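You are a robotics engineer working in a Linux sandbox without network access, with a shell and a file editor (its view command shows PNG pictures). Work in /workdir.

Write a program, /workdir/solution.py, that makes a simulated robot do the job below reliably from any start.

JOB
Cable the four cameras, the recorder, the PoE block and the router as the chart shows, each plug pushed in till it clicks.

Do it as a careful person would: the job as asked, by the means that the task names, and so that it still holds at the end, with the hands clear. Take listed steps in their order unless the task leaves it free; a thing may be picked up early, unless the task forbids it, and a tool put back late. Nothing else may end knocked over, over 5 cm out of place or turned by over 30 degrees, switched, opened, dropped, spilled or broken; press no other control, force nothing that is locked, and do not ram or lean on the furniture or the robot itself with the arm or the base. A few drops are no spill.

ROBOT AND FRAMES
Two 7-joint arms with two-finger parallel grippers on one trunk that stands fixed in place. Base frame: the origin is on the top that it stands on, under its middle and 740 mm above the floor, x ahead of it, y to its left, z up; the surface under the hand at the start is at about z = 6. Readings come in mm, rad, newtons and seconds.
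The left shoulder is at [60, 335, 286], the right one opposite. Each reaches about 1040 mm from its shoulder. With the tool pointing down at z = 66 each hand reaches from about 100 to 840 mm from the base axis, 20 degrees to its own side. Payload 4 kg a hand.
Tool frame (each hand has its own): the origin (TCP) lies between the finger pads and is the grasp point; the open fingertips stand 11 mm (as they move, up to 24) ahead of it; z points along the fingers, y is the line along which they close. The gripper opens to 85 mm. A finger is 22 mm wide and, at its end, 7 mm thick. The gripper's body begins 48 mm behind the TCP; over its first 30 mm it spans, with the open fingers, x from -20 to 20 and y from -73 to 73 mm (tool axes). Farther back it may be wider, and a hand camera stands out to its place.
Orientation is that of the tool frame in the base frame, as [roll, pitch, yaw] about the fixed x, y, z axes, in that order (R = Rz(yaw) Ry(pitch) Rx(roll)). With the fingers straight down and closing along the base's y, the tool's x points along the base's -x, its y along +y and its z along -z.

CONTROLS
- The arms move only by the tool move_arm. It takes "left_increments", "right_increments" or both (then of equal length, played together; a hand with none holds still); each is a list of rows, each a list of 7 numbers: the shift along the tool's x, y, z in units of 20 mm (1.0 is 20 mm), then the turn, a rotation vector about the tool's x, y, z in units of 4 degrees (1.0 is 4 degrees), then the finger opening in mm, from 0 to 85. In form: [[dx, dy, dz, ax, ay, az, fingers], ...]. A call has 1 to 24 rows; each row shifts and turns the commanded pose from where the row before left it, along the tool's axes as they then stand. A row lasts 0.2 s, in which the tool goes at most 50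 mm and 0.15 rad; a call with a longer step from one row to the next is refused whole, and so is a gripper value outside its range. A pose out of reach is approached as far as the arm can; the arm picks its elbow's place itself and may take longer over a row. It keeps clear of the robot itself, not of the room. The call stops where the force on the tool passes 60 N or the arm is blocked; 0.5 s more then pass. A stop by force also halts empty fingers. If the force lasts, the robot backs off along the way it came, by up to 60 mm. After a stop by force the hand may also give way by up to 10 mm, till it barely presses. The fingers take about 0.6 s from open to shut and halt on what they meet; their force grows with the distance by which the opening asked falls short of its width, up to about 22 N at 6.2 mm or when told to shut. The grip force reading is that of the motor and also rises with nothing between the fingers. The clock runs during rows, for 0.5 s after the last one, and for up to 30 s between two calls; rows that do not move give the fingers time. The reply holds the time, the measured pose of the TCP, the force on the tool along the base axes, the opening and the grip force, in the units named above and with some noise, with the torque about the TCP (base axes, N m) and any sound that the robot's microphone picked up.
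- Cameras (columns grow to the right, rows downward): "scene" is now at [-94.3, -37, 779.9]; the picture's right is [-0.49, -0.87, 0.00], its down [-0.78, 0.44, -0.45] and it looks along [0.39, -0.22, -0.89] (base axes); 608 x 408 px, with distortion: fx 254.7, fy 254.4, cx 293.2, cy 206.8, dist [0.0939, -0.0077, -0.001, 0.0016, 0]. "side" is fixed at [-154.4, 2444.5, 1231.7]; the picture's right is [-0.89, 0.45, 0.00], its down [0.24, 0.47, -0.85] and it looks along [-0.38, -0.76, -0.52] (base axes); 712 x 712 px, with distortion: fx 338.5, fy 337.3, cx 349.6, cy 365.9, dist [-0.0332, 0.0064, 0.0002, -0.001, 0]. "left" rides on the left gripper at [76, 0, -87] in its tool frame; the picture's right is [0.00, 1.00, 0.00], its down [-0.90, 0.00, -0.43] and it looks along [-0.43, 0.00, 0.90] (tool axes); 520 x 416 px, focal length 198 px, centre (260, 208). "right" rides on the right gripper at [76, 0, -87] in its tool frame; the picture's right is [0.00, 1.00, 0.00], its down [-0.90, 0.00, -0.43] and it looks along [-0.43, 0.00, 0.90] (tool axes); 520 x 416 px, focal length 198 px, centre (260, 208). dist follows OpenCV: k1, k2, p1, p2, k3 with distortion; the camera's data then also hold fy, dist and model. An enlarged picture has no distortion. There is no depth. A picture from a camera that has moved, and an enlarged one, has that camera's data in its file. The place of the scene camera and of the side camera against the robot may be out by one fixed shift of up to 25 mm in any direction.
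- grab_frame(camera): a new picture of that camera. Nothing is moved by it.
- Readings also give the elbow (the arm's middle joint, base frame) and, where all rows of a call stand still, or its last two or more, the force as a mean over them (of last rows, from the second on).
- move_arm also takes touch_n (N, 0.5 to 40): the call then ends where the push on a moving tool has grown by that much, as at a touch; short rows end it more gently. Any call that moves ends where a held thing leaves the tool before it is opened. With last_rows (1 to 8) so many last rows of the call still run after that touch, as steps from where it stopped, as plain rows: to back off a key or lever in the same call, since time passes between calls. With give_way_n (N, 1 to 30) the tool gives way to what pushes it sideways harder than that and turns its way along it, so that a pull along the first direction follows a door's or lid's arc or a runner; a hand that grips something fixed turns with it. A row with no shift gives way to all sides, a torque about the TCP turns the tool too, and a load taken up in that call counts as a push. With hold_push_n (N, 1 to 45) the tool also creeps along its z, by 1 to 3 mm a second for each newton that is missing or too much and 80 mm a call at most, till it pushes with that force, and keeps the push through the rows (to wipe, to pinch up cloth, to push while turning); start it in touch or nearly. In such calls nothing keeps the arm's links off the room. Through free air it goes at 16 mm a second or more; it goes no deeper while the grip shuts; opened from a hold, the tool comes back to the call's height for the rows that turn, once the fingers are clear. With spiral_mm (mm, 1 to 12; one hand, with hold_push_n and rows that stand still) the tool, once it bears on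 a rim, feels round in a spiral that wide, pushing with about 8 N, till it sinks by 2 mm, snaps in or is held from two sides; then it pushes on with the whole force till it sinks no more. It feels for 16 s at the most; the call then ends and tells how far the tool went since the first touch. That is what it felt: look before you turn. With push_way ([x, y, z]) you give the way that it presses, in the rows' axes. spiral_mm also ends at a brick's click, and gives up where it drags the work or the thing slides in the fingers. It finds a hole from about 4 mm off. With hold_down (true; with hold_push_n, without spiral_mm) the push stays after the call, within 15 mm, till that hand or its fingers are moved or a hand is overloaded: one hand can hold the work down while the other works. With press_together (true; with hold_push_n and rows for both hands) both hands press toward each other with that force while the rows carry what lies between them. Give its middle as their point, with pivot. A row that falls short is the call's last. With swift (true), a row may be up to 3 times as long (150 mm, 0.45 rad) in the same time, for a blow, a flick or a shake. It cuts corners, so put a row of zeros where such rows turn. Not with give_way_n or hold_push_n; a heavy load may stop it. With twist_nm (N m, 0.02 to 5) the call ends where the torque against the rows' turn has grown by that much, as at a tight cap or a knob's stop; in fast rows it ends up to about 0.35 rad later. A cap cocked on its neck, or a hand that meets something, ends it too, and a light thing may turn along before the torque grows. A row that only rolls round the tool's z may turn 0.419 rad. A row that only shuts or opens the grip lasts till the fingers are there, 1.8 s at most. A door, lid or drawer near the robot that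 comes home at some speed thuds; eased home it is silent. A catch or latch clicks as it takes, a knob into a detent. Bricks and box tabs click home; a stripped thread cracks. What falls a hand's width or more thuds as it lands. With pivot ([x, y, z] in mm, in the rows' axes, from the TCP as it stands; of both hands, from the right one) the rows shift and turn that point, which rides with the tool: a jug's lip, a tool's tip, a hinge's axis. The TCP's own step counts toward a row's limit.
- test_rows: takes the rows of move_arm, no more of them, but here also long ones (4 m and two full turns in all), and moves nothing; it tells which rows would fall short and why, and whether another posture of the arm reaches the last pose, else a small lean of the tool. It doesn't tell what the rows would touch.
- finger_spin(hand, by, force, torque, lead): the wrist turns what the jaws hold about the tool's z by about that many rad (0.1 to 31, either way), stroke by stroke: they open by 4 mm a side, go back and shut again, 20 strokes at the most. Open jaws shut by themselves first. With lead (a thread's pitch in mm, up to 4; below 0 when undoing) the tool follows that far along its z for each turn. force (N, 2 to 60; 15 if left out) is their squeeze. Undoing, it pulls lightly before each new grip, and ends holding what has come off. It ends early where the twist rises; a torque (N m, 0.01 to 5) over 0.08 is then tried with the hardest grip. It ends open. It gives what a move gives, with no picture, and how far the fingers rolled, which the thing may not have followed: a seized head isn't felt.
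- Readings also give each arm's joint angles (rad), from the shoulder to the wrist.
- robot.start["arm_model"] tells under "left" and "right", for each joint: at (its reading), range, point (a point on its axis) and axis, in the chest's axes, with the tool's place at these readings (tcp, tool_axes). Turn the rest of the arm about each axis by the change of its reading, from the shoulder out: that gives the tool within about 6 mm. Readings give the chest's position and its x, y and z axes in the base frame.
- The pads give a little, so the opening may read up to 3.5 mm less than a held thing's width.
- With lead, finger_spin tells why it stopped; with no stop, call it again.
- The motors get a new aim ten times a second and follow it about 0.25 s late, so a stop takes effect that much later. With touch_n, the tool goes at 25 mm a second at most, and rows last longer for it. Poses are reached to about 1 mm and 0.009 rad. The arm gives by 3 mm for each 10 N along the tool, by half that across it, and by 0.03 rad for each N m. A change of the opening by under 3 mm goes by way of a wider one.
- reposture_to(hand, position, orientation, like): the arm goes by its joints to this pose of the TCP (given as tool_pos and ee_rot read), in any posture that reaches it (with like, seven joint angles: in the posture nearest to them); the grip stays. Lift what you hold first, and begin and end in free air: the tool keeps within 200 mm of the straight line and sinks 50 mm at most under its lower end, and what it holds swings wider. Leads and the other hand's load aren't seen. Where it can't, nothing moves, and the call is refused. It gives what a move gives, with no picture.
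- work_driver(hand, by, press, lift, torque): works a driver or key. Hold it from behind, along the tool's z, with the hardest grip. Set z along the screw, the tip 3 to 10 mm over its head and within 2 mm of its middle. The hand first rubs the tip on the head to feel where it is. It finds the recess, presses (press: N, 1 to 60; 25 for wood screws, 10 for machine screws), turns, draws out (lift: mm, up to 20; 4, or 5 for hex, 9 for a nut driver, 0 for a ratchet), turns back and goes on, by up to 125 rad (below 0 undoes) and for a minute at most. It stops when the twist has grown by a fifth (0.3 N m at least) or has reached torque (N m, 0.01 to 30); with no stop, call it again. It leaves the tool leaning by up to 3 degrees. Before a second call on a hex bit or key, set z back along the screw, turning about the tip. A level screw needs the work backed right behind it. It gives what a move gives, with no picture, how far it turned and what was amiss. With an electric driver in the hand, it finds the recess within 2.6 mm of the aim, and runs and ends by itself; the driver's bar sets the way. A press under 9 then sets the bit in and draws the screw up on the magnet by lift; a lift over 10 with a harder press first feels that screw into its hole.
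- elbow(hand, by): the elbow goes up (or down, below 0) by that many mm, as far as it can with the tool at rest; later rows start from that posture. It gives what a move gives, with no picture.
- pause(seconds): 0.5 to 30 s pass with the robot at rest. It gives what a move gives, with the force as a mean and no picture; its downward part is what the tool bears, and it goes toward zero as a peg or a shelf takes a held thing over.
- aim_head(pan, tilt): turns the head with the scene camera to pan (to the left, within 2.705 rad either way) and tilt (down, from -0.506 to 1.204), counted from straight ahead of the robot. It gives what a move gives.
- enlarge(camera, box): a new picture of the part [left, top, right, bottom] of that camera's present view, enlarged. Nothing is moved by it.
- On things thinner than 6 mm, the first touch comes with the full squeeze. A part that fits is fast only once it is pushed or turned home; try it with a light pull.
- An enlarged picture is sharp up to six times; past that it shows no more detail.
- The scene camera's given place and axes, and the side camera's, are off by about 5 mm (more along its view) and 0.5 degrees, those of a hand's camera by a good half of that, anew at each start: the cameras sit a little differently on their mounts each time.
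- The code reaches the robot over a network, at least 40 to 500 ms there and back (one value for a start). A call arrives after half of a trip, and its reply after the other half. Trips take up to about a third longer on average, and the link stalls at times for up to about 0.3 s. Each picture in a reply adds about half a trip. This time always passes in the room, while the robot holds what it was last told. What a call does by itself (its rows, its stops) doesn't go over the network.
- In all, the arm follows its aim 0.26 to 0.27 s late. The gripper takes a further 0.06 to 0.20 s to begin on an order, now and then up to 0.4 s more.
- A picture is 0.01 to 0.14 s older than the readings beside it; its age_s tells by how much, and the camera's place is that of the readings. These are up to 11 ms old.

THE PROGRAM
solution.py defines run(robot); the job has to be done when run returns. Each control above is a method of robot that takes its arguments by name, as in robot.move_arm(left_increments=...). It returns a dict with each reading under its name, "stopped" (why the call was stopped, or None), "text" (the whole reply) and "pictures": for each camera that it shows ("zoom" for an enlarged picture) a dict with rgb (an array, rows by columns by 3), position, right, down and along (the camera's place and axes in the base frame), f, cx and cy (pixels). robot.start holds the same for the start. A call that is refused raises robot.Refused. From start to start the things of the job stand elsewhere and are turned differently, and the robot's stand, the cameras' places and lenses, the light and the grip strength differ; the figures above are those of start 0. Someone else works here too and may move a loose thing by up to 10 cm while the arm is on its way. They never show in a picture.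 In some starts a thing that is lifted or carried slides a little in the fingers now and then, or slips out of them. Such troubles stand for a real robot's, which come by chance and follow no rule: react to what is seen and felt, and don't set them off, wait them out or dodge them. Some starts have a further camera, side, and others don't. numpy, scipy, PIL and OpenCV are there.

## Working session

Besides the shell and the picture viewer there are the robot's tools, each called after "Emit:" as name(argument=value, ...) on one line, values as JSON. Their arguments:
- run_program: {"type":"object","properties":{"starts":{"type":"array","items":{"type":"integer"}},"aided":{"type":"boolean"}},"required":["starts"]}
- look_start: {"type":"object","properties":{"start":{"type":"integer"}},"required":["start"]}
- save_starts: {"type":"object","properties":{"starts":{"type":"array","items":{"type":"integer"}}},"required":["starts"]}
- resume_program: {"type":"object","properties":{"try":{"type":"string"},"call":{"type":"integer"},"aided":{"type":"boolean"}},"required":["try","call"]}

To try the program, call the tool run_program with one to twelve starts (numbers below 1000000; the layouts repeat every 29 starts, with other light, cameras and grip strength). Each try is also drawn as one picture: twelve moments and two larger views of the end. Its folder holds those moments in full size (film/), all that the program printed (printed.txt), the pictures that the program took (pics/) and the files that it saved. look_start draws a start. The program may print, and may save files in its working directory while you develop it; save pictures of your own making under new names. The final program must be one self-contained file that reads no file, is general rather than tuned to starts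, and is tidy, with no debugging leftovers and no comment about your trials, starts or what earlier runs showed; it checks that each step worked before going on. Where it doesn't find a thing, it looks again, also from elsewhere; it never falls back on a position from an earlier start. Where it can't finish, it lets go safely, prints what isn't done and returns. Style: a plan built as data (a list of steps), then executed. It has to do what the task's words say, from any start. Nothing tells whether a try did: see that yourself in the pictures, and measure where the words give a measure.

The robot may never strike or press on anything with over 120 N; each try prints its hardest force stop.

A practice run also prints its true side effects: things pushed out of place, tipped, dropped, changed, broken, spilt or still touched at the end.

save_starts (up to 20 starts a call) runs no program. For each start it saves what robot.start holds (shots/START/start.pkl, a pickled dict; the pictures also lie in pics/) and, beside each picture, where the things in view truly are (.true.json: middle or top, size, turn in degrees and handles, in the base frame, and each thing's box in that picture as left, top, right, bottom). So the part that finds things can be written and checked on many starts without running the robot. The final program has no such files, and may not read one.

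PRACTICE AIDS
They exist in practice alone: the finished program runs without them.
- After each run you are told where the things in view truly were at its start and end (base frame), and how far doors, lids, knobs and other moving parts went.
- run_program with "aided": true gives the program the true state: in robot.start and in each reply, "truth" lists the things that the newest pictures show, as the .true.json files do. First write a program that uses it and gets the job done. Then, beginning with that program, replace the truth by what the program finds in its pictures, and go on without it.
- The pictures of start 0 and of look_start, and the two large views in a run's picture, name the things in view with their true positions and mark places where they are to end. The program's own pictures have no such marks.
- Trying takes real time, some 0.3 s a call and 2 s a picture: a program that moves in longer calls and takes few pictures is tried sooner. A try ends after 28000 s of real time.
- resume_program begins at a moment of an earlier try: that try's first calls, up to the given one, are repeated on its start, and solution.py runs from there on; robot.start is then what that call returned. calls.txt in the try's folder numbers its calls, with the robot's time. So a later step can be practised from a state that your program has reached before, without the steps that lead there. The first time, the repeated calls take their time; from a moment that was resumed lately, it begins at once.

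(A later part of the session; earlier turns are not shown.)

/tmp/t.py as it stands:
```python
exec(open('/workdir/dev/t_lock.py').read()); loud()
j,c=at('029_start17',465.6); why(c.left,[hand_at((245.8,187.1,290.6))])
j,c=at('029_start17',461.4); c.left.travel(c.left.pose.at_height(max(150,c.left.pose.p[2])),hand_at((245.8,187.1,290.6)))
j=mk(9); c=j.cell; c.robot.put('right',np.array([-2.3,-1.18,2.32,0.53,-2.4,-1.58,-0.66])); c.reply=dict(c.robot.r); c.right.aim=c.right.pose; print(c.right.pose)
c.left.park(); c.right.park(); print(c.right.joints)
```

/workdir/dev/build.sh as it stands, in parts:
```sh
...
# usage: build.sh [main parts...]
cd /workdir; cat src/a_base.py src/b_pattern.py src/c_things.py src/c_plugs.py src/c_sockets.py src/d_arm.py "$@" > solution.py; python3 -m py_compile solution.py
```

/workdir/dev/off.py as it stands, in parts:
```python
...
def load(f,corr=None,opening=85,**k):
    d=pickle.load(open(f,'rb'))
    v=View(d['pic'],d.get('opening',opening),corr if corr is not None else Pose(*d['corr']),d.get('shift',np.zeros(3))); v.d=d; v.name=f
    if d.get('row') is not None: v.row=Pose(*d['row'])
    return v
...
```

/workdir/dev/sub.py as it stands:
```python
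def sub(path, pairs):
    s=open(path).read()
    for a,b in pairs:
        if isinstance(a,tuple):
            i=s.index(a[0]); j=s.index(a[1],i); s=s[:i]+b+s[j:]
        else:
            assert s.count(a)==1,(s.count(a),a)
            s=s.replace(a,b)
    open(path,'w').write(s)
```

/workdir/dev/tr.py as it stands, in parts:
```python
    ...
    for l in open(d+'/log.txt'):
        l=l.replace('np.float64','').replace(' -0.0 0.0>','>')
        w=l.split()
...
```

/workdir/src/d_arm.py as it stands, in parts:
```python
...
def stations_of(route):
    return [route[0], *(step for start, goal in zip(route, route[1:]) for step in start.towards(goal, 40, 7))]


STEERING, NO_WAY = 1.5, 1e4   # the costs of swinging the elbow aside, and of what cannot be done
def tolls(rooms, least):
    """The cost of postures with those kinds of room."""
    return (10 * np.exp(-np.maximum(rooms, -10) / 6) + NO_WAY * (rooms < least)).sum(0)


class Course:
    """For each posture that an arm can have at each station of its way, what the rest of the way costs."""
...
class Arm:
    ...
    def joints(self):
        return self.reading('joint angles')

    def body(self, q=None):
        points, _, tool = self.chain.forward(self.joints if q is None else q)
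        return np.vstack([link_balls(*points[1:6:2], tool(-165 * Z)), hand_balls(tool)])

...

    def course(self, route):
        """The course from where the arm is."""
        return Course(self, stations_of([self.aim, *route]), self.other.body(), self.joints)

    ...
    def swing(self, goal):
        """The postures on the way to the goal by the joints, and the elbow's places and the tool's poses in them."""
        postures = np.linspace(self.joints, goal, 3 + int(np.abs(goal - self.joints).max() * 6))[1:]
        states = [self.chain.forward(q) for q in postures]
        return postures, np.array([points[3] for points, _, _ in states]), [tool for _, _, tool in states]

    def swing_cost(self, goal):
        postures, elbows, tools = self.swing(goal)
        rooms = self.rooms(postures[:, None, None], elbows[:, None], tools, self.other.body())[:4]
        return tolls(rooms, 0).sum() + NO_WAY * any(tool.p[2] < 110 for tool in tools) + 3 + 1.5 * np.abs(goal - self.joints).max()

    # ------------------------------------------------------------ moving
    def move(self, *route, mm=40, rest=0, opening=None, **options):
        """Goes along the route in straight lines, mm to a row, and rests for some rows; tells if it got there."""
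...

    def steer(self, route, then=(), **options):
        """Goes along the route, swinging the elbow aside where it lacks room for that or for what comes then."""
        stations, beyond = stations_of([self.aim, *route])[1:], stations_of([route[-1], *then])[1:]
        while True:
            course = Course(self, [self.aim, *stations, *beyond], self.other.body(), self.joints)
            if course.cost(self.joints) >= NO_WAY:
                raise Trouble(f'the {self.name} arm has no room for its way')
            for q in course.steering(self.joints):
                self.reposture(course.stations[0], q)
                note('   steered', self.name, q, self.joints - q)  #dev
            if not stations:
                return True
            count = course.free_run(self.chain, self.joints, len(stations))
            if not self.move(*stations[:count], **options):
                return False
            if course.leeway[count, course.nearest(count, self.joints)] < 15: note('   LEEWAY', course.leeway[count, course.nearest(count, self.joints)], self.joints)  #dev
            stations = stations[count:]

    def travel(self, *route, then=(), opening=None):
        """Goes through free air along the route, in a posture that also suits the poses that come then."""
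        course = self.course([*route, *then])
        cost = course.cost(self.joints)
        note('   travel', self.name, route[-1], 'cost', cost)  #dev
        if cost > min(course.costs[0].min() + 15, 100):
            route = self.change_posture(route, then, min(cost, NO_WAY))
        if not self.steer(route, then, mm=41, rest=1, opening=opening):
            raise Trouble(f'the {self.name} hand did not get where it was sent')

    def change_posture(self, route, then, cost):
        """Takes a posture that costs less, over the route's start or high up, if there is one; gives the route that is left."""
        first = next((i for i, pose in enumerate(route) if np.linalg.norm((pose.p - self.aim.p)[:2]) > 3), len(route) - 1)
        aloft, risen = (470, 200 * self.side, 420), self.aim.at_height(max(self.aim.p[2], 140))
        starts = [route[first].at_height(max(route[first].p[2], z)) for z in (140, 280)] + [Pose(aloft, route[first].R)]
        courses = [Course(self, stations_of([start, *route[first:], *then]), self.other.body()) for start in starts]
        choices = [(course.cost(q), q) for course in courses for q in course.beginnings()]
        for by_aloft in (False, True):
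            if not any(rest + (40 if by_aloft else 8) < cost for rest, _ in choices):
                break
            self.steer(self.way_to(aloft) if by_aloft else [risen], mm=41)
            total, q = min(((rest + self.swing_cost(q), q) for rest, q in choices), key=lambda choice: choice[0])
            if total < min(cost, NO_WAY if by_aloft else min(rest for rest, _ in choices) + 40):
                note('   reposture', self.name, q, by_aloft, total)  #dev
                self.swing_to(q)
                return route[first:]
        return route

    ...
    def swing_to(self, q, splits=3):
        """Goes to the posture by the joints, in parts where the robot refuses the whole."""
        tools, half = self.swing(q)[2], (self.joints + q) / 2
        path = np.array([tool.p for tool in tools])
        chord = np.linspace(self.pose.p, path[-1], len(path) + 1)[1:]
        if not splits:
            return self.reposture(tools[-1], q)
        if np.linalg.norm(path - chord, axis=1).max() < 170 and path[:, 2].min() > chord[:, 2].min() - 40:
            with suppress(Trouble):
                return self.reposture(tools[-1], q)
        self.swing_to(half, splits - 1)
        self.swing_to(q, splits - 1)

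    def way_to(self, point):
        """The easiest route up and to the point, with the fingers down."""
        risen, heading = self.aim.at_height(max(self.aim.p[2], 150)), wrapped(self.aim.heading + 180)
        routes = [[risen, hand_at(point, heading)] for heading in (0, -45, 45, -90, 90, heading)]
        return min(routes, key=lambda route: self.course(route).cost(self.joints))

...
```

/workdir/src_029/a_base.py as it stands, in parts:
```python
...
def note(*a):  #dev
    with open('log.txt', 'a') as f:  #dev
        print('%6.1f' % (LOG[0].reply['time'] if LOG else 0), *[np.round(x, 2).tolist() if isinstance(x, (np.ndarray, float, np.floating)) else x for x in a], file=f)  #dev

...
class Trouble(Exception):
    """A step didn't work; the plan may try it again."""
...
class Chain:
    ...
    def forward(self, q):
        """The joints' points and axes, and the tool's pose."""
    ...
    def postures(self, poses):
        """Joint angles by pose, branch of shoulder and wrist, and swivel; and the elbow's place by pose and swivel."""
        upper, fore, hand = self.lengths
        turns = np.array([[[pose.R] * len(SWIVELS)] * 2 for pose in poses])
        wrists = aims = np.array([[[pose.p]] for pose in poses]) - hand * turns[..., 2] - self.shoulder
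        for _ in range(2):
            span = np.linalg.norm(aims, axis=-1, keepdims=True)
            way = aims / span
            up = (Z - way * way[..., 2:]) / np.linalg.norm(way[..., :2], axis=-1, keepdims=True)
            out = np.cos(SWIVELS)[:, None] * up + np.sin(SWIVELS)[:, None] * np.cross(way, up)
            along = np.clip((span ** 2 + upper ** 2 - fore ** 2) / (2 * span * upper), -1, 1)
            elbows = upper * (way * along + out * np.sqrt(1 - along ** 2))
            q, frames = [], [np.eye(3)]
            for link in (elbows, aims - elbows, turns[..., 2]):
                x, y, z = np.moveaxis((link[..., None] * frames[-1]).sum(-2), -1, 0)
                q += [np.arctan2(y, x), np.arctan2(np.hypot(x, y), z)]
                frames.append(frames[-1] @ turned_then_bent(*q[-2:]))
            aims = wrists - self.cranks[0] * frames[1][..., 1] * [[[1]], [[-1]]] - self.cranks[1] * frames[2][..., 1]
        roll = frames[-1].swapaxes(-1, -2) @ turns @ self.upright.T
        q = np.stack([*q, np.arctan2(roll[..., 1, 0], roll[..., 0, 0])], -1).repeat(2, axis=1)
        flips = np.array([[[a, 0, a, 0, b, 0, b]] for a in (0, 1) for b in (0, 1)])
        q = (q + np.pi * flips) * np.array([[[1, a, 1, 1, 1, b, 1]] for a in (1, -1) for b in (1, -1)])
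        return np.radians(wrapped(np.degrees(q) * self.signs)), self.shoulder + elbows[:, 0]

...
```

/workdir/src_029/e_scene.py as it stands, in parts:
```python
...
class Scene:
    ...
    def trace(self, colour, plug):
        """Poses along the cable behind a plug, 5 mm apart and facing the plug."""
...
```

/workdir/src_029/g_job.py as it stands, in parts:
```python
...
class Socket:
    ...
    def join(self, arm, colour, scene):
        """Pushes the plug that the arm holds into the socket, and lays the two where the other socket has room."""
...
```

```bash
cd /workdir; python3 - <<'E'
exec(open('dev/sub.py').read())
sub('src/d_arm.py',[("""    def steer(self, route, then=(), **options):
        \"\"\"Goes along the route, swinging the elbow aside where it lacks room for that or for what comes then.\"\"\"
        stations, beyond = stations_of([self.aim, *route])[1:], stations_of([route[-1], *then])[1:]
        while True:
            course = Course(self, [self.aim, *stations, *beyond], self.other.body(), self.joints)
            if course.cost(self.joints) >= NO_WAY:
                raise Trouble(f'the {self.name} arm has no room for its way')
""","""    def drift(self, stations, **options):
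        \"\"\"Goes by the stations with the elbow left to itself, if that stays well away from everything.\"\"\"
        postures = list(itertools.accumulate(stations, self.chain.follow, initial=self.joints))
        note('   DRIFT', self.name, self.rooms_in(postures).min(1))  #dev
        if (self.rooms_in(postures).min(1) < (30, -10, -10, -10)).any():
            raise Trouble(f'the {self.name} arm has no room for its way')
        return self.move(*stations, **options)

    def steer(self, route, then=(), **options):
        \"\"\"Goes along the route, swinging the elbow aside where it lacks room for that or for what comes then.\"\"\"
        stations, beyond = stations_of([self.aim, *route])[1:], stations_of([route[-1], *then])[1:]
        while True:
            course = Course(self, [self.aim, *stations, *beyond], self.other.body(), self.joints)
            if course.cost(self.joints) >= NO_WAY:
                if not beyond:
                    return self.drift(stations, **options)
                note('   NO WAY BEYOND', self.name)  #dev
                beyond = []
                continue
"""),
("""        states = [self.chain.forward(q) for q in postures]
        return postures, np.array([points[3] for points, _, _ in states]), [tool for _, _, tool in states]

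    def swing_cost(self, goal):
        postures, elbows, tools = self.swing(goal)
        rooms = self.rooms(postures[:, None, None], elbows[:, None], tools, self.other.body())[:4]
        return tolls(rooms, 0).sum() + NO_WAY * any(tool.p[2] < 110 for tool in tools) + 3 + 1.5 * np.abs(goal - self.joints).max()
""","""        return postures, [self.chain.forward(q)[2] for q in postures]

    def swing_cost(self, goal):
        postures, tools = self.swing(goal)
        low = any(tool.p[2] < 110 for tool in tools)
        return tolls(self.rooms_in(postures), 0).sum() + NO_WAY * low + 3 + 1.5 * np.abs(goal - self.joints).max()
"""),
("""the way to the goal by the joints, and the elbow's places and the tool's poses in them.""","""the way to the goal by the joints, and the tool's poses in them."""),
("tools, half = self.swing(q)[2],","tools, half = self.swing(q)[1],"),
("""    def course(self, route):
""","""    def rooms_in(self, postures):
        \"\"\"The same for a run of postures, leaving out the joints.\"\"\"
        points, _, tools = zip(*map(self.chain.forward, postures))
        return self.rooms(np.array(postures)[:, None, None], np.array(points)[:, 3:4], tools, self.other.body())[:4, :, 0, 0]

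    def course(self, route):
"""),
("""        course = self.course([*route, *then])
        cost = course.cost(self.joints)
        note('   travel', self.name, route[-1], 'cost', cost)  #dev
        if cost > min(course.costs[0].min() + 15, 100):
            route = self.change_posture(route, then, min(cost, NO_WAY))
        if not self.steer(route, then, mm=41, rest=1, opening=opening):
            raise Trouble(f'the {self.name} hand did not get where it was sent')
""","""        for _ in range(2):
            course = self.course([*route, *then])
            cost = course.cost(self.joints)
            note('   travel', self.name, route[-1], 'cost', cost)  #dev
            if cost > min(course.costs[0].min() + 15, 100):
                route = self.change_posture(route, then, min(cost, NO_WAY))
            if not self.steer(route, then, mm=41, rest=1, opening=opening):
                raise Trouble(f'the {self.name} hand did not get where it was sent')
            if self.course(then).cost(self.joints) < NO_WAY:
                return
            route = route[-1:]
"""),
("""        for by_aloft in (False, True):
            if not any(rest + (40 if by_aloft else 8) < cost for rest, _ in choices):
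                break
            self.steer(self.way_to(aloft) if by_aloft else [risen], mm=41)
            total, q = min(((rest + self.swing_cost(q), q) for rest, q in choices), key=lambda choice: choice[0])
            if total < min(cost, NO_WAY if by_aloft else min(rest for rest, _ in choices) + 40):
                note('   reposture', self.name, q, by_aloft, total)  #dev
""","""        for stop in (None, aloft, (480, 330 * self.side, 560), (520, 60 * self.side, 330)):
            if not any(rest + (40 if stop else 8) < cost for rest, _ in choices):
                break
            with suppress(Trouble):
                self.steer(self.way_to(stop) if stop else [risen], mm=41)
            total, q = min(((rest + self.swing_cost(q), q) for rest, q in choices), key=lambda choice: choice[0])
            if total < min(cost, NO_WAY if stop else min(rest for rest, _ in choices) + 40):
                note('   reposture', self.name, q, stop, total)  #dev
""")])
E
python3 /tmp/t.py | tail -22
```

```text
cost 10027.797037155504 best 0.40287867907202
0 <337.7 449.2 370.3 | -140.0 -0.1 -179.8> 83 [165. 431. 230. 208.  -5.  13.] [-1.97 -0.04 -1.48  1.66 -0.05  1.49  2.93] aim 80 10028
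1 <326.2 416.4 360.4 | -145.0 -0.1 -179.8> 79 [158. 489. 258. 184.  27.  42.] [ 0.67 -0.16  0.85  1.78  0.12  1.47  2.69] aim 79 0
2 <314.7 383.7 350.4 | -150.0 -0.1 -179.9> 78 [152. 594. 263. 163.  45.  45.] [ 0.77 -0.22  0.79  1.85  0.15  1.45  2.6 ] aim 78 0
3 <303.2 350.9 340.4 | -155.0 -0.1 -179.9> 78 [151. 824. 263. 146.  54.  49.] [ 0.79 -0.24  0.68  1.91  0.15  1.42  2.56] aim 78 0
4 <291.8 318.2 330.5 | -160.0 -0.0 -179.9> 78 [ 156. 1023.  266.  131.   65.   51.] [ 0.86 -0.26  0.61  1.96  0.15  1.4   2.5 ] aim 78 0
5 <280.3 285.4 320.5 | -165.0 -0.0 -179.9> 78 [ 167. 1209.  269.  122.   79.   52.] [ 0.98 -0.27  0.59  2.    0.15  1.37  2.43] aim 78 0
6 <268.8 252.6 310.5 | -170.0 -0.0 -179.9> 79 [ 184. 1423.  257.  117.   81.   54.] [ 0.99 -0.25  0.49  2.03  0.12  1.33  2.42] aim 79 0
7 <257.3 219.9 300.6 | -175.0 -0.0 -180.0> 80 [ 204. 1678.  229.  117.   82.   55.] [ 0.99 -0.21  0.39  2.05  0.08  1.29  2.42] aim 80 0
8 <245.8 187.1 290.6 | 180.0 0.0 180.0> 81 [ 228. 1962.  202.  122.   81.   57.] [ 0.96 -0.16  0.26  2.06  0.04  1.24  2.42] aim 81 0
   travel left <245.8 187.1 290.6 | 180.0 -0.0 180.0> cost 4.23
   steered left [-1.67  0.27 -1.49  1.57  0.26  1.55  2.54] [-0. -0. -0.  0. -0. -0.  0.]
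   steered left [-1.66  0.39 -1.65  1.57  0.39  1.6   2.38] [-0. -0. -0.  0. -0. -0. -0.]
<409.4 266.7 148.4 | -147.9 -0.0 179.9>
   travel left <350.0 480.0 380.0 | -135.0 -0.0 180.0> cost 219.19
   steered left [-0.82  0.47 -1.23  1.73  0.47  1.27  2.63] [-0. -0. -0.  0. -0. -0.  0.]
   DRIFT left [ 190.14 1450.43  -60.16  229.05]
   DRIFT left [ 194.84 1597.28  -43.9   229.05]
   DRIFT left [114.79 489.72 -68.78 229.05]
   travel right <370.0 -330.0 380.0 | 90.0 -0.0 180.0> cost 10007.25
   reposture right [-1.95 -0.5  -1.23  1.61  2.67 -1.7  -0.87] None 20.68
[-1.95 -0.5  -1.23  1.61  2.67 -1.7  -0.87]
```

```bash
cd /workdir; python3 - <<'E'
import glob,re
for r in sorted(glob.glob('runs/02[689]_start*/log.txt')):
    out=[];cur=None
    for l in open(r):
        w=l.split()
        if len(w)<2: continue
        if w[1]=='notch':
            m=re.search(r'<(\S+) (\S+) (\S+) .*> (\S+)',l); cur=(cur or '')+f' n{m[4]}/z{m[3]}:'
        elif w[1]=='probe' and cur is not None: cur+='p'
        elif w[1] in('SEATED','TROUBLE') and cur is not None:
            out.append(cur+('+' if w[1]=='SEATED' else '!'+' '.join(w[3:7]))); cur=None
    if out: print(r[5:-8],' |'.join(out))
E
python3 - <<'E'
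import glob,re,collections
c=collections.Counter()
for r in sorted(glob.glob('/workdir/runs/02[689]_start*/log.txt')):
    n=None
    for l in open(r):
        w=l.split()
        if len(w)<2: continue
        if w[1]=='opening': n=n or 0
        elif w[1]=='poke' and n is not None: n+=1
        elif w[1] in('SEATED','TROUBLE') and n is not None: c[n,w[1][0]]+=1; n=None
print(sorted(c.items()))
E
```

```text
026_start0  n0.53/z6.9:ppppppp n0.51/z5.3:ppppppp n0.46/z4.7:ppppppp n0.39/z1.4:p+ | n0.8/z-0.1:pp+
026_start1  n0.8/z-1.2:p+ | n0.51/z5.2:ppppppp n0.59/z0.1:pp+
026_start10  n0.76/z4.1:ppppp+ | n0.76/z4.2:ppppppp n0.44/z-1.8:ppppppp n0.58/z6.8:ppppppp!red plug does not
026_start11  n0.3/z5.7:p+ | n0.75/z0.3:pp+
026_start14  n0.79/z2.5:p+
026_start17  n0.66/z0.5:p+
026_start23  n0.68/z0.4:pp+ | n0.79/z0.7:p+
026_start3  n0.78/z0.7:p+ | n0.79/z1.7:p+
026_start6  n0.77/z2.8:pp+ | n0.78/z3.4:p+
028_start10  n0.76/z3.0:ppppppp n0.76/z2.6:ppppppp+ | n0.3/z5.8:ppppppp n0.75/z0.8:ppppppp n0.78/z0.8:ppp+
028_start13  n0.41/z0.1:ppppppp n0.44/z0.0:ppppppp n0.32/z-0.7:ppppppp n0.22/z1.1:ppppppp!plug did not click
028_start14  n0.42/z6.4:p+
028_start17  n0.78/z0.1:pp+
028_start19  n0.78/z2.4:p+ | n0.0/z-2.6:ppppppp n0.0/z-2.6:pp+
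028_start2  n0.44/z7.0:ppppppp n0.42/z2.7:ppppppp n0.37/z6.9:ppppppp n0.42/z4.3:ppppppp!plug did not click | n0.79/z1.5:p+
028_start27  n0.52/z-2.1:ppppppp n0.35/z3.8:ppppppp n0.47/z-3.0:ppp+
028_start4  n0.78/z0.5:p+
028_start5  n0.8/z3.9:ppppppp n0.78/z3.0:ppp+ | n0.79/z4.3:ppppppp n0.77/z3.5:ppppppp n0.79/z4.0:ppppppp n0.77/z4.3:ppp+
028_start7  n0.79/z2.9:pp+ | n0.49/z-2.7:ppppppp n0.74/z2.4:ppp+
029_start13  n0.79/z0.7:p+
029_start14  n0.8/z0.7:p+
029_start17  n0.57/z2.1:pp!right hand lost what
029_start23  n0.78/z1.2:pp+
029_start4  n0.79/z2.0:pp+
[((1, 'S'), 97), ((2, 'S'), 34), ((3, 'S'), 22), ((4, 'S'), 21), ((5, 'S'), 6), ((6, 'S'), 10), ((7, 'S'), 9), ((8, 'S'), 9), ((9, 'S'), 3), ((10, 'S'), 3), ((11, 'S'), 2), ((12, 'S'), 4), ((14, 'S'), 1), ((15, 'S'), 2)]
```

```bash
cd /workdir; python3 - <<'E'
import glob,re,collections,numpy as np
# duration between the last stop/entry and the take
import pickle
for r in sorted(glob.glob('runs/029_start*/trace.pkl')):
    f=open(r,'rb'); T=[]
    while True:
        try: T.append(pickle.load(f))
        except EOFError: break
    out=[]
    for a,b in zip(T,T[1:]):
        if b[1]!='move_arm': continue
        for h in('left','right'):
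            rows=b[2].get(h+'_increments')
            if rows and len(rows)==5 and not np.any(np.array(rows)[:,:6]) and rows[0][6]<18:
                out.append('%.1f/%.1f/%.0f'%(b[3]['time']-a[3]['time'],np.linalg.norm(np.subtract(b[3][h+'_contact_force'],a[3][h+'_contact_force'])),b[3][h+'_opening']))
    print(r[5:16],*out)
E
grep -h " take " runs/02[68]_start*/log.txt | python3 -c "
import sys,re,numpy as np,collections
c=collections.Counter()
for l in sys.stdin:
    m=re.findall(r'\[(.*?)\]',l); w=float(l.split()[3]); F=np.linalg.norm(eval(m[1])); c[('cable' if w<9 else 'boot' if 10.5<w<16.6 else 'sock' if 18.5<w<26 else 'bad', int(F//2)*2)]+=1
print(sorted(c.items()))"
```

```text
029_start13 2.0/0.9/14 2.0/0.5/13 2.1/1.9/21 2.4/1.4/14 2.0/0.8/13 6.6/1.7/17
029_start14 2.4/1.7/14 2.3/0.6/13 2.2/1.1/21 2.1/2.0/13 2.7/0.9/14 2.3/15.8/2 2.1/0.5/28 3.0/0.7/21
029_start17 2.0/1.0/14 1.9/0.9/13 2.1/0.4/21 1.9/1.2/21 1.8/1.9/8
029_start23 2.2/0.7/14 2.1/1.0/14 1.8/0.5/21 2.1/0.9/21 2.1/0.8/21 2.0/0.8/21 2.1/0.8/14 2.1/1.0/13 2.1/1.2/13 2.3/1.2/13 1.9/2.1/22
029_start25
029_start26 1.8/1.7/4 1.8/0.9/4 2.1/0.8/4 2.1/1.7/4
029_start4/ 1.8/1.4/14 2.0/1.3/13 1.8/0.7/14 1.8/0.5/21 2.0/1.7/21 1.9/2.0/14 2.0/0.9/14 1.8/0.9/13 2.0/0.5/14
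029_start6/
029_start8/ 2.1/2.1/13
[(('bad', 0), 10), (('bad', 2), 2), (('boot', 0), 319), (('boot', 2), 20), (('boot', 4), 1), (('cable', 0), 85), (('cable', 2), 5), (('cable', 6), 1), (('sock', 0), 56), (('sock', 2), 4)]
```

```bash
cd /workdir; for s in 028_start5 028_start10 026_start10; do echo == $s; grep -E "notch|probe|pressed|socket held|SEATED . *(red|orange) camera|plug from|harder|holds| held (red|orange)" runs/$s/log.txt | awk '/pressed/{f=1} f{print} /SEATED/{f=0}' | sed 's/np.float64//g' | cut -c1-110 | awk '/probe/{gsub(/[\[\],]/,""); printf "(%s %s>%.0f %.1f %.1f) ",$3,$4,$5,$6,$7; next} {print}' ; done
```

```text
== 028_start5
 404.1 pressed <0.9 -0.8 -1.7 | -0.1 -0.1 -0.1> [0.0, 0.9, 9.5]
 405.7 socket held <1.3 -1.2 -0.0 | -0.6 0.0 -0.0> 0.82 0.79 front 0.81
 415.3 held orange <0.1 0.2 0.6 | 0.3 -4.1 -0.1> 0.68 0.69 front 2.55
 415.3 socket held <0.1 -0.0 -0.0 | 0.3 0.0 -0.0> 0.82 0.82 front 0.73
 415.3 plug from holder <0.3 1.0 -0.0 | 0.0 -0.0 -0.0> 0.68 0.88
 415.3 notch <-0.0 1.5 3.9 | -0.0 -0.0 0.0> 0.8
(0.0 0.0>-2 1.6 0.6) (0.0 0.0>6 0.0 -0.4)  426.1 harder [8.92, -0.44, -0.88] [-5.6, 1.0, 0.5] 0
(0.0 -0.4>-3 -0.7 0.2) (0.2 -0.6>-3 0.5 -1.8) (0.2 -0.4>-2 0.2 -1.4) (0.2 -0.2>-2 0.2 -1.1) (0.4 0.0>-2 0.9 -0.3)  445.9 held orange <-1.1 -0.1 -0.6 | 0.5 4.0 0.1> 0.69 0.84 front 3.21
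 445.9 socket held <-0.8 0.1 -0.0 | -0.1 0.0 -0.0> 0.82 0.8 front 1.2
 445.9 plug from holder <0.9 -0.1 -0.0 | 0.0 0.0 -0.0> 0.48 0.69
 445.9 notch <-0.0 -0.0 3.0 | -0.0 0.0 -0.0> 0.78
(0.0 -0.2>-2 0.0 -1.9) (0.0 -0.2>-2 0.2 -1.2) (0.2 0.2>12 -0.4 0.7)  456.2 harder [12.21, -0.06, 1.05] [-17.6, -1.7, 2.6] 1
 929.6 held red <0.4 -0.7 -0.5 | -0.1 -4.1 -0.0> 0.73 0.95 front 7.99
 968.7 held red <0.3 0.1 -0.2 | -0.0 -1.7 -0.1> 0.75 0.91 front 8.38
 999.3 held red <0.7 -0.2 2.1 | 1.3 3.6 0.1> 0.38 0.44 front 4.41
1042.7 pressed <-0.3 -1.0 0.0 | 0.2 -0.3 0.2> [0.9, 1.9, 8.9]
1044.2 socket held <0.2 -1.5 -0.0 | 0.3 0.0 -0.0> 0.82 0.82 front 0.69
1054.2 held red <-0.1 -0.0 -0.7 | 0.7 -5.4 -0.1> 0.68 0.64 front 4.95
1054.2 socket held <-0.1 0.1 -0.0 | 0.0 0.0 -0.0> 0.82 0.77 front 0.78
1054.2 plug from holder <1.5 -0.5 -0.0 | 0.0 -0.0 -0.0> 0.7 1.0
1054.2 notch <-0.0 0.1 4.3 | 0.0 -0.0 0.0> 0.79
(0.0 0.0>-3 0.2 -1.7) (0.0 0.0>5 -0.3 0.2) 1065.0 harder [8.05, -0.46, -0.38] [-5.9, 0.4, -1.4] 0
(0.0 0.0>-3 -0.1 -0.6) (0.2 0.6>-2 -0.5 0.9) (0.4 0.4>-3 0.4 0.2) (0.4 -0.6>-2 0.3 0.1) (-0.6 -0.8>-2 0.1 0.2) 1085.1 held red <-0.3 -0.1 0.0 | 0.3 2.0 0.1> 0.68 0.74 front 5.13
1085.1 socket held <-1.0 -0.2 -0.0 | 0.0 0.0 -0.0> 0.82 0.76 front 1.39
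1085.1 plug from holder <1.5 -0.2 -0.0 | 0.0 0.0 0.0> 0.56 0.74
1085.1 notch <-0.0 0.1 3.5 | 0.0 -0.0 -0.0> 0.77
(-0.2 -0.8>-2 0.2 -6.9) (-0.2 -0.8>-2 0.2 -5.2) (-0.2 -0.8>-0 0.2 0.5) (-0.2 -0.8>-1 -0.0 1.0) (-0.2 -0.8>-0 0.4 0.3) (-0.2 -0.8>-1 0.5 -0.3) (-0.6 -0.8>-1 1.0 -1.4) 1105.9 held red <-1.4 -0.3 -1.2 | 0.2 8.8 0.2> 0.69 0.72 front 5.55
1105.9 socket held <0.5 0.4 -0.0 | -0.0 0.0 -0.0> 0.82 1.0 front 0.78
1105.9 plug from holder <1.9 -0.3 -0.0 | 0.0 0.0 0.0> 0.74 0.98
1105.9 notch <-0.0 -0.1 4.0 | -0.0 0.0 0.0> 0.79
(-0.4 -0.8>-3 -1.2 -6.6) (-0.4 -0.8>1 -0.7 3.6) (-0.4 -0.8>2 -0.2 4.5) (-0.4 -0.8>2 -0.1 -3.5) (-0.4 -0.8>2 -0.0 -4.2) (-0.4 -0.8>1 -0.6 -4.1) (-0.4 -0.8>2 -0.5 -3.0) 1129.0 held red <-1.5 -0.2 -2.0 | -0.4 3.6 -0.1> 0.51 0.49 front 6.41
1129.0 socket held <0.3 -0.8 0.0 | 0.0 -0.0 -0.0> 0.82 0.94 front 0.54
1129.0 plug from holder <0.4 -0.5 -0.0 | 0.3 0.0 0.0> 0.74 1.0
1129.0 notch <0.0 0.2 4.3 | -0.0 0.0 0.0> 0.77
(-0.4 -0.6>-1 -0.6 -1.9) (-0.4 -0.4>-1 -0.4 -0.6) (-0.6 0.4>13 0.1 2.4) == 028_start10
1216.5 pressed <0.6 -0.5 -1.3 | -0.0 -0.1 0.3> [0.2, 0.3, 7.6]
1218.2 socket held <0.4 -1.2 -0.0 | 0.1 0.0 -0.0> 0.82 1.0 front 1.41
1227.5 held orange <0.2 0.6 1.7 | -0.2 -3.6 0.2> 0.68 0.65 front 2.52
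1227.5 socket held <-0.1 0.0 -0.0 | -0.1 0.0 -0.0> 0.82 1.0 front 1.49
1227.5 plug from holder <-0.6 -0.8 0.0 | 0.2 0.0 0.0> 0.67 1.0
1227.5 notch <-0.0 -0.1 3.0 | -0.0 0.0 -0.0> 0.76
(0.0 0.0>3 0.7 0.1) 1236.5 harder [9.25, 0.77, -0.79] [-7.0, -1.0, 0.9] 0
(0.0 -0.4>-3 -0.1 0.3) (0.0 -0.8>-3 1.2 -1.4) (0.0 -0.8>-3 0.5 -1.1) (-0.4 -0.6>-2 0.3 0.2) (-0.4 -0.8>-2 0.4 -0.2) (-0.6 -0.8>-2 0.4 -0.3) 1260.3 held orange <-1.0 0.3 0.1 | -0.1 2.3 0.2> 0.68 0.59 front 3.46
1260.3 socket held <-0.7 0.2 -0.0 | 0.0 0.0 -0.0> 0.82 0.85 front 1.83
1260.3 plug from holder <0.5 -0.5 0.0 | 0.1 0.0 0.0> 0.56 0.74
1260.3 notch <-0.0 -0.1 2.6 | 0.0 -0.0 0.0> 0.76
(-0.6 -0.6>-1 -0.0 -1.7) (-0.6 -0.4>-1 0.0 -1.8) (-0.6 -0.4>-2 -0.3 -1.6) (-0.6 -0.4>-1 -0.2 -1.9) (-0.6 -0.4>-0 -0.4 -0.6) (-0.2 1.2>0 -0.3 1.3) (-0.8 0.4>21 0.1 2.5) 1316.0 held red <-0.8 0.3 -0.3 | 1.2 2.8 0.2> 0.42 0.41 front 5.07
1355.6 held red <-0.5 0.2 -0.0 | 0.7 4.0 -0.1> 0.44 0.41 front 4.5
1405.4 pressed <0.3 -0.0 -1.1 | 0.1 -0.1 0.1> [-0.3, 0.3, 6.0]
1407.0 socket held <-1.2 -0.7 -0.0 | 0.2 -0.0 -0.0> 0.81 1.0 front 2.71
1417.4 held red <0.9 0.3 0.5 | -0.6 -11.0 0.5> 0.7 0.81 front 4.68
1417.4 socket held <0.0 -0.0 -0.0 | 0.0 0.0 -0.0> 0.81 1.0 front 2.67
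1417.4 plug from holder <0.1 -0.9 0.0 | 0.4 0.0 0.0> 0.72 0.83
1417.4 notch <-0.0 2.0 5.8 | -0.0 -0.0 -0.0> 0.3
(0.0 0.0>-3 1.6 -0.9) (0.0 0.0>-3 0.5 0.2) (-0.2 -0.4>-2 0.3 -0.4) (-0.4 0.4>-2 0.7 0.5) (-0.4 0.2>-1 0.7 0.7) (-0.6 0.0>0 0.5 0.5) (-0.6 0.0>1 0.2 0.3) 1441.1 held red <-2.4 0.4 -0.7 | -0.5 9.0 0.0> 0.7 0.71 front 6.05
1441.1 socket held <-0.8 0.3 -0.0 | 0.1 -0.0 0.0> 0.8 1.0 front 3.3
1441.1 plug from holder <0.1 -1.0 -0.0 | 0.3 0.0 0.0> 0.75 0.83
1441.1 notch <0.0 -0.4 0.8 | 0.0 0.0 0.0> 0.75
(-0.4 -0.4>-0 -0.9 -2.6) (-0.4 -0.4>1 -0.4 0.5) (-0.2 -0.8>1 -0.7 0.6) (-0.2 -0.8>1 0.2 -0.4) (-0.4 -1.0>1 0.0 -0.6) (-0.2 -1.4>1 0.3 -1.7) (0.0 1.6>2 0.6 1.6) 1464.1 held red <-2.6 0.6 -1.3 | -1.4 12.6 -0.6> 0.53 0.46 front 6.58
1464.1 socket held <0.2 -0.1 -0.0 | 0.0 -0.0 -0.0> 0.8 1.0 front 3.1
1464.1 plug from holder <1.0 -1.1 -0.0 | 0.9 0.0 0.0> 0.73 0.83
1464.1 notch <0.0 -0.3 0.8 | 0.0 -0.0 -0.0> 0.78
(-0.6 -0.6>-1 -4.0 -4.0) (-0.6 -0.6>-1 -1.7 -1.5) (-0.6 -0.6>12 0.2 2.3) == 026_start10
 418.4 pressed <0.4 -0.2 -1.0 | 0.1 0.1 -0.0> [-0.8, 0.6, 8.1]
 420.0 socket held <0.5 -0.7 -0.0 | 0.3 0.0 -0.0> 0.81 0.82 front 1.09
 429.4 held orange <-0.1 -0.6 0.2 | -0.4 -1.0 -2.5> 0.66 0.75 front 4.73
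 429.4 socket held <0.1 0.1 -0.0 | 0.0 0.0 -0.0> 0.81 0.82 front 1.05
 429.4 plug from holder <1.6 -0.1 -0.0 | -0.5 -0.0 -0.0> 0.71 0.83
 429.4 notch <-0.0 -0.1 4.1 | 0.0 0.0 0.0> 0.76
(0.0 0.0>4 -0.1 0.0)  437.9 harder [12.15, 0.39, 0.51] [-11.1, -1.1, 3.3] 0
(0.0 -0.2>12 0.0 1.3)  447.1 harder [11.93, 0.16, 0.27] [-12.1, -2.7, 9.3] 0
(0.0 -0.4>11 -0.1 0.7)  456.2 harder [12.11, 0.46, -0.42] [-10.6, -0.8, 11.0] 0
(0.6 -0.2>11 -0.2 -0.3)  465.5 harder [11.94, 0.38, -0.65] [-4.6, -0.9, 2.1] 0
(0.2 -1.2>11 -0.2 0.0)  514.7 held red <-0.4 -0.0 -0.0 | -0.2 0.5 0.7> 0.68 0.92 front 5.38
 551.0 held red <0.0 -0.2 0.0 | -0.2 -0.2 0.6> 0.75 0.92 front 5.42
 579.7 held red <-0.2 -0.6 0.0 | 0.1 1.5 0.0> 0.48 0.54 front 3.19
 626.1 pressed <0.2 -0.3 -2.6 | -0.0 0.1 -0.1> [-0.7, -0.4, 5.7]
 627.7 socket held <-0.3 -1.0 -0.0 | 0.2 0.0 -0.0> 0.81 0.82 front 1.71
 638.1 held red <-0.2 -0.2 -0.2 | 0.2 -4.4 0.0> 0.68 0.7 front 3.88
 638.1 socket held <0.0 -0.0 -0.0 | -0.1 0.0 -0.0> 0.81 0.91 front 1.68
 638.1 plug from holder <1.6 -0.5 -0.0 | -0.1 -0.0 -0.0> 0.72 1.0
 638.1 notch <-0.0 -0.1 4.2 | 0.0 0.0 0.0> 0.76
(0.0 0.0>-2 0.7 -0.8) (0.0 0.2>4 -0.1 -0.0)  652.1 harder [12.4, 0.45, 1.03] [-10.5, -1.1, 0.5] 0
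(0.0 0.2>11 0.4 3.3)  661.7 harder [11.33, 0.04, 2.74] [-6.2, -0.8, 3.1] 0
(0.0 0.2>11 0.3 2.6)  671.3 harder [10.98, 0.12, -0.13] [-6.7, -1.7, 11.7] 0
(0.0 0.4>11 0.3 -0.8)  680.5 harder [10.55, -0.11, -1.3] [-1.0, 0.9, 2.4] 0
(0.0 0.4>11 0.1 -0.4)  689.8 harder [10.77, 0.41, -1.62] [-2.0, 3.1, -2.4] 0
(0.0 0.4>11 -0.1 -0.1)  699.2 harder [10.44, -0.2, -0.93] [-0.5, 4.5, -5.9] 0
 704.1 held red <-0.1 0.2 1.4 | 1.0 16.9 0.1> 0.64 0.32 front 2.54
 704.1 socket held <-1.8 0.1 0.0 | 0.4 -0.0 -0.0> 0.79 0.61 front 3.61
 704.1 plug from holder <-6.2 0.7 -0.0 | -0.2 -0.0 -0.0> 0.33 0.26
 704.1 notch <0.0 -1.6 -1.8 | -0.0 -0.0 -0.0> 0.44
(0.0 0.6>4 0.5 10.2) (0.0 0.6>4 0.7 9.3) (0.0 0.6>4 1.1 9.2) (0.0 0.6>4 1.2 9.4) (0.0 0.6>4 1.4 9.2) (0.0 0.6>4 1.2 9.2) (0.0 0.6>4 1.2 8.8)  743.0 harder [4.02, 1.4, 8.47] [0.7, -0.9, 2.7] 0
 745.4 holds [4.07, 1.31, 8.63] [1.3, 0.1, 1.0] 0
 749.7 held red <0.3 0.0 -2.0 | 1.3 3.4 -0.9> 0.6 0.39 front 1.75
 749.7 socket held <-1.3 0.0 -0.0 | 0.1 -0.0 -0.0> 0.8 1.0 front 4.41
 749.7 plug from holder <-6.3 -1.5 -0.0 | -0.0 -0.0 -0.0> 0.34 0.31
 749.7 notch <0.0 -0.6 6.8 | -0.0 -0.0 0.0> 0.58
(0.0 0.6>5 -0.7 -5.8)  760.1 harder [4.78, -0.28, -5.28] [-4.3, -4.8, -10.3] 0
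(0.2 0.2>5 -0.2 2.0)  770.0 harder [5.51, -0.36, 2.41] [-9.6, -4.5, -1.0] 0
(0.2 0.2>5 -0.4 2.8)  780.1 harder [5.69, -0.18, 1.88] [-9.5, -3.3, 3.6] 0
(0.2 0.2>6 -0.4 2.4)  790.3 harder [5.81, -0.23, 1.85] [-9.8, -2.5, 2.0] 0
(0.2 0.2>6 -0.3 2.5)  800.3 harder [5.58, 0.02, 1.45] [-11.6, -2.9, 2.9] 0
(0.2 0.2>6 -0.5 2.1)  810.1 harder [5.59, -0.57, 1.24] [-9.8, -2.8, 2.5] 0
(0.2 0.2>6 -0.3 2.0)  818.0 harder [5.74, -0.11, 1.4] [-14.2, -4.7, 7.1] 0
 823.1 held red <0.0 0.1 -0.2 | 0.6 -1.2 -0.0> 0.51 0.18 front 1.89
```

```bash
cd /workdir; python3 - <<'E'
import glob,re
for r in sorted(glob.glob('runs/02[689]_start*/log.txt')):
    cur=''
    for l in open(r):
        w=l.split()
        if len(w)<2: continue
        if w[1]=='take' and 18<float(w[3])<26: cur='w'+w[3]
        elif w[1]=='landed': cur+=' z'+w[4]
        elif w[1]=='press': cur+=' %.1f:%.0f'%(float(w[2]),eval(''.join(w[3:]))[2])
        elif w[1]=='pressed': cur+=' d'+w[4]
        elif w[1]=='notch' and cur:
            m=re.search(r'<(\S+) (\S+) (\S+) .*> (\S+)',l); print(r[5:-8].replace('_start','/'),f'n{m[4]}/z{m[3]}',cur); cur=''
E
```

```text
026/0 n0.53/z6.9 w21.0 z8.6 30.3:2 30.2:5 29.7:6 29.3:8 27.3:9 27.2:12 d-3.3
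026/0 n0.8/z-0.1 w20.8 z9.0 30.8:1 30.6:3 30.2:5 29.1:8 28.6:9 26.7:9 d-4.8
026/1 n0.8/z-1.2 w21.1 z8.2 30.0:1 29.9:4 29.8:6 29.3:8 28.8:9 d-1.9
026/1 n0.51/z5.2 w20.7 z8.7 31.1:3 30.8:5 30.0:6 28.7:7 28.2:8 26.6:10 d-5.1
026/10 n0.76/z4.1 w20.8 z8.1 31.4:4 30.7:8 30.7:9 30.4:10 d-1.0
026/10 n0.76/z4.2 w20.7 z8.1 31.2:2 29.6:3 29.2:8 28.8:10 d-2.6
026/11 n0.3/z5.7 w21.0 z8.3 30.3:1 29.6:-0 28.6:3 28.1:7 27.2:9 26.2:10 d-4.8
026/11 n0.75/z0.3 w21.0 z18.3 z8.5 30.6:2 30.4:2 29.8:6 29.5:7 28.8:9 27.1:10 d-4.2
026/14 n0.79/z2.5 w22.1 z8.2 30.3:1 30.1:4 29.9:5 29.7:8 28.1:10 d-2.7
026/17 n0.66/z0.5 w21.3 z7.0 30.6:0 28.7:2 28.4:5 27.9:6 26.4:6 26.3:8 26.3:12 d-4.2
026/23 n0.68/z0.4 w22.2 z11.1 33.6:1 32.8:1 31.5:2 31.0:2 30.4:6 30.2:9 d-3.9
026/23 n0.79/z0.7 w21.1 z8.2 31.1:3 30.6:5 30.0:7 28.7:8 27.1:9 d-4.2
026/3 n0.78/z0.7 w21.2 z8.4 32.4:6 31.8:7 30.7:9 30.0:11 d-1.6
026/3 n0.79/z1.7 w21.2 z8.7 31.1:0 29.7:3 29.5:5 29.2:6 28.6:8 27.9:10 d-3.8
026/6 n0.77/z2.8 w20.7 z8.3 32.1:4 31.7:8 31.2:11 d-0.1
026/6 n0.78/z3.4 w21.3 z8.4 30.5:2 29.5:3 29.3:6 29.0:9 28.5:10 d-3.0
028/10 n0.76/z3.0 w21.2 z8.4 31.1:3 30.5:5 30.1:9 30.0:11 d-1.3
028/10 n0.3/z5.8 w21.2 z8.6 31.1:3 31.0:6 30.8:8 30.4:10 d-1.1
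028/13 n0.41/z0.1 w21.7 z7.4 30.2:1 28.3:2 27.1:2 26.4:4 26.4:8 26.3:10 d-4.3
028/14 n0.42/z6.4 w21.4 z9.7 31.5:0 29.6:2 29.0:2 27.7:4 27.3:6 27.0:6 26.4:9 d-5.8
028/17 n0.78/z0.1 w21.3 z8.0 30.4:2 29.9:5 29.0:7 27.3:6 27.1:8 26.2:10 d-4.6
028/19 n0.78/z2.4 w21.3 z6.0 29.1:1 28.6:1 27.9:4 27.7:5 26.2:5 26.2:10 d-4.6
028/19 n0.0/z-2.6 w21.0 z7.4 31.2:1 31.0:2 30.3:6 30.1:7 28.2:8 27.9:10 d-4.5
028/2 n0.44/z7.0 w21.0 z6.7 31.6:2 29.5:1 28.8:2 28.2:7 27.8:8 27.2:9 d-4.2
028/2 n0.79/z1.5 w21.2 z6.8 31.7:2 31.3:5 31.0:7 30.6:8 29.7:9 28.2:12 d-3.1
028/27 n0.52/z-2.1 w20.6 z8.5 31.1:3 30.6:5 30.8:7 30.7:10 d-1.1
028/27 n0.75/z3.6 w20.9 z8.2 30.7:2 30.5:5 30.0:8 29.4:10 d-1.9
028/4 n0.78/z0.5 w21.1 z7.8 31.2:0 30.4:4 29.6:6 28.8:7 28.1:7 27.5:11 d-4.0
028/5 n0.8/z3.9 w21.0 z9.1 31.1:2 30.8:2 30.4:7 30.3:9 30.0:10 d-1.7
028/5 n0.79/z4.3 w21.2 z8.7 31.8:4 31.8:7 31.6:11 d0.0
028/7 n0.79/z2.9 w21.2 z8.2 30.6:3 30.2:6 29.6:8 28.6:10 d-2.8
028/7 n0.49/z-2.7 w20.7 z8.3 30.5:2 30.3:5 30.2:7 30.1:9 28.3:11 d-2.7
029/13 n0.79/z0.7 w20.9 z8.4 30.9:1 29.7:2 29.2:4 28.6:8 28.1:9 28.0:12 d-3.3
029/14 n0.8/z0.7 w21.2 z8.4 31.6:1 30.0:1 29.5:5 29.2:8 28.5:8 27.8:11 d-3.5
029/14 n0.28/z-0.3 w21.1 z12.3 z9.6 37.2:10 d4.3
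029/17 n0.57/z2.1 w21.4 z8.3 32.0:3 31.5:6 30.4:5 26.6:1 26.2:4 26.2:7 26.2:11 d-5.6
029/23 n0.78/z1.2 w20.7 z8.2 31.1:2 30.6:4 30.0:6 29.4:8 27.9:10 d-3.5
029/4 n0.79/z2.0 w21.3 z5.1 29.4:-1 28.4:0 27.7:-1 26.3:2 26.3:4 26.3:10 d-4.2
```

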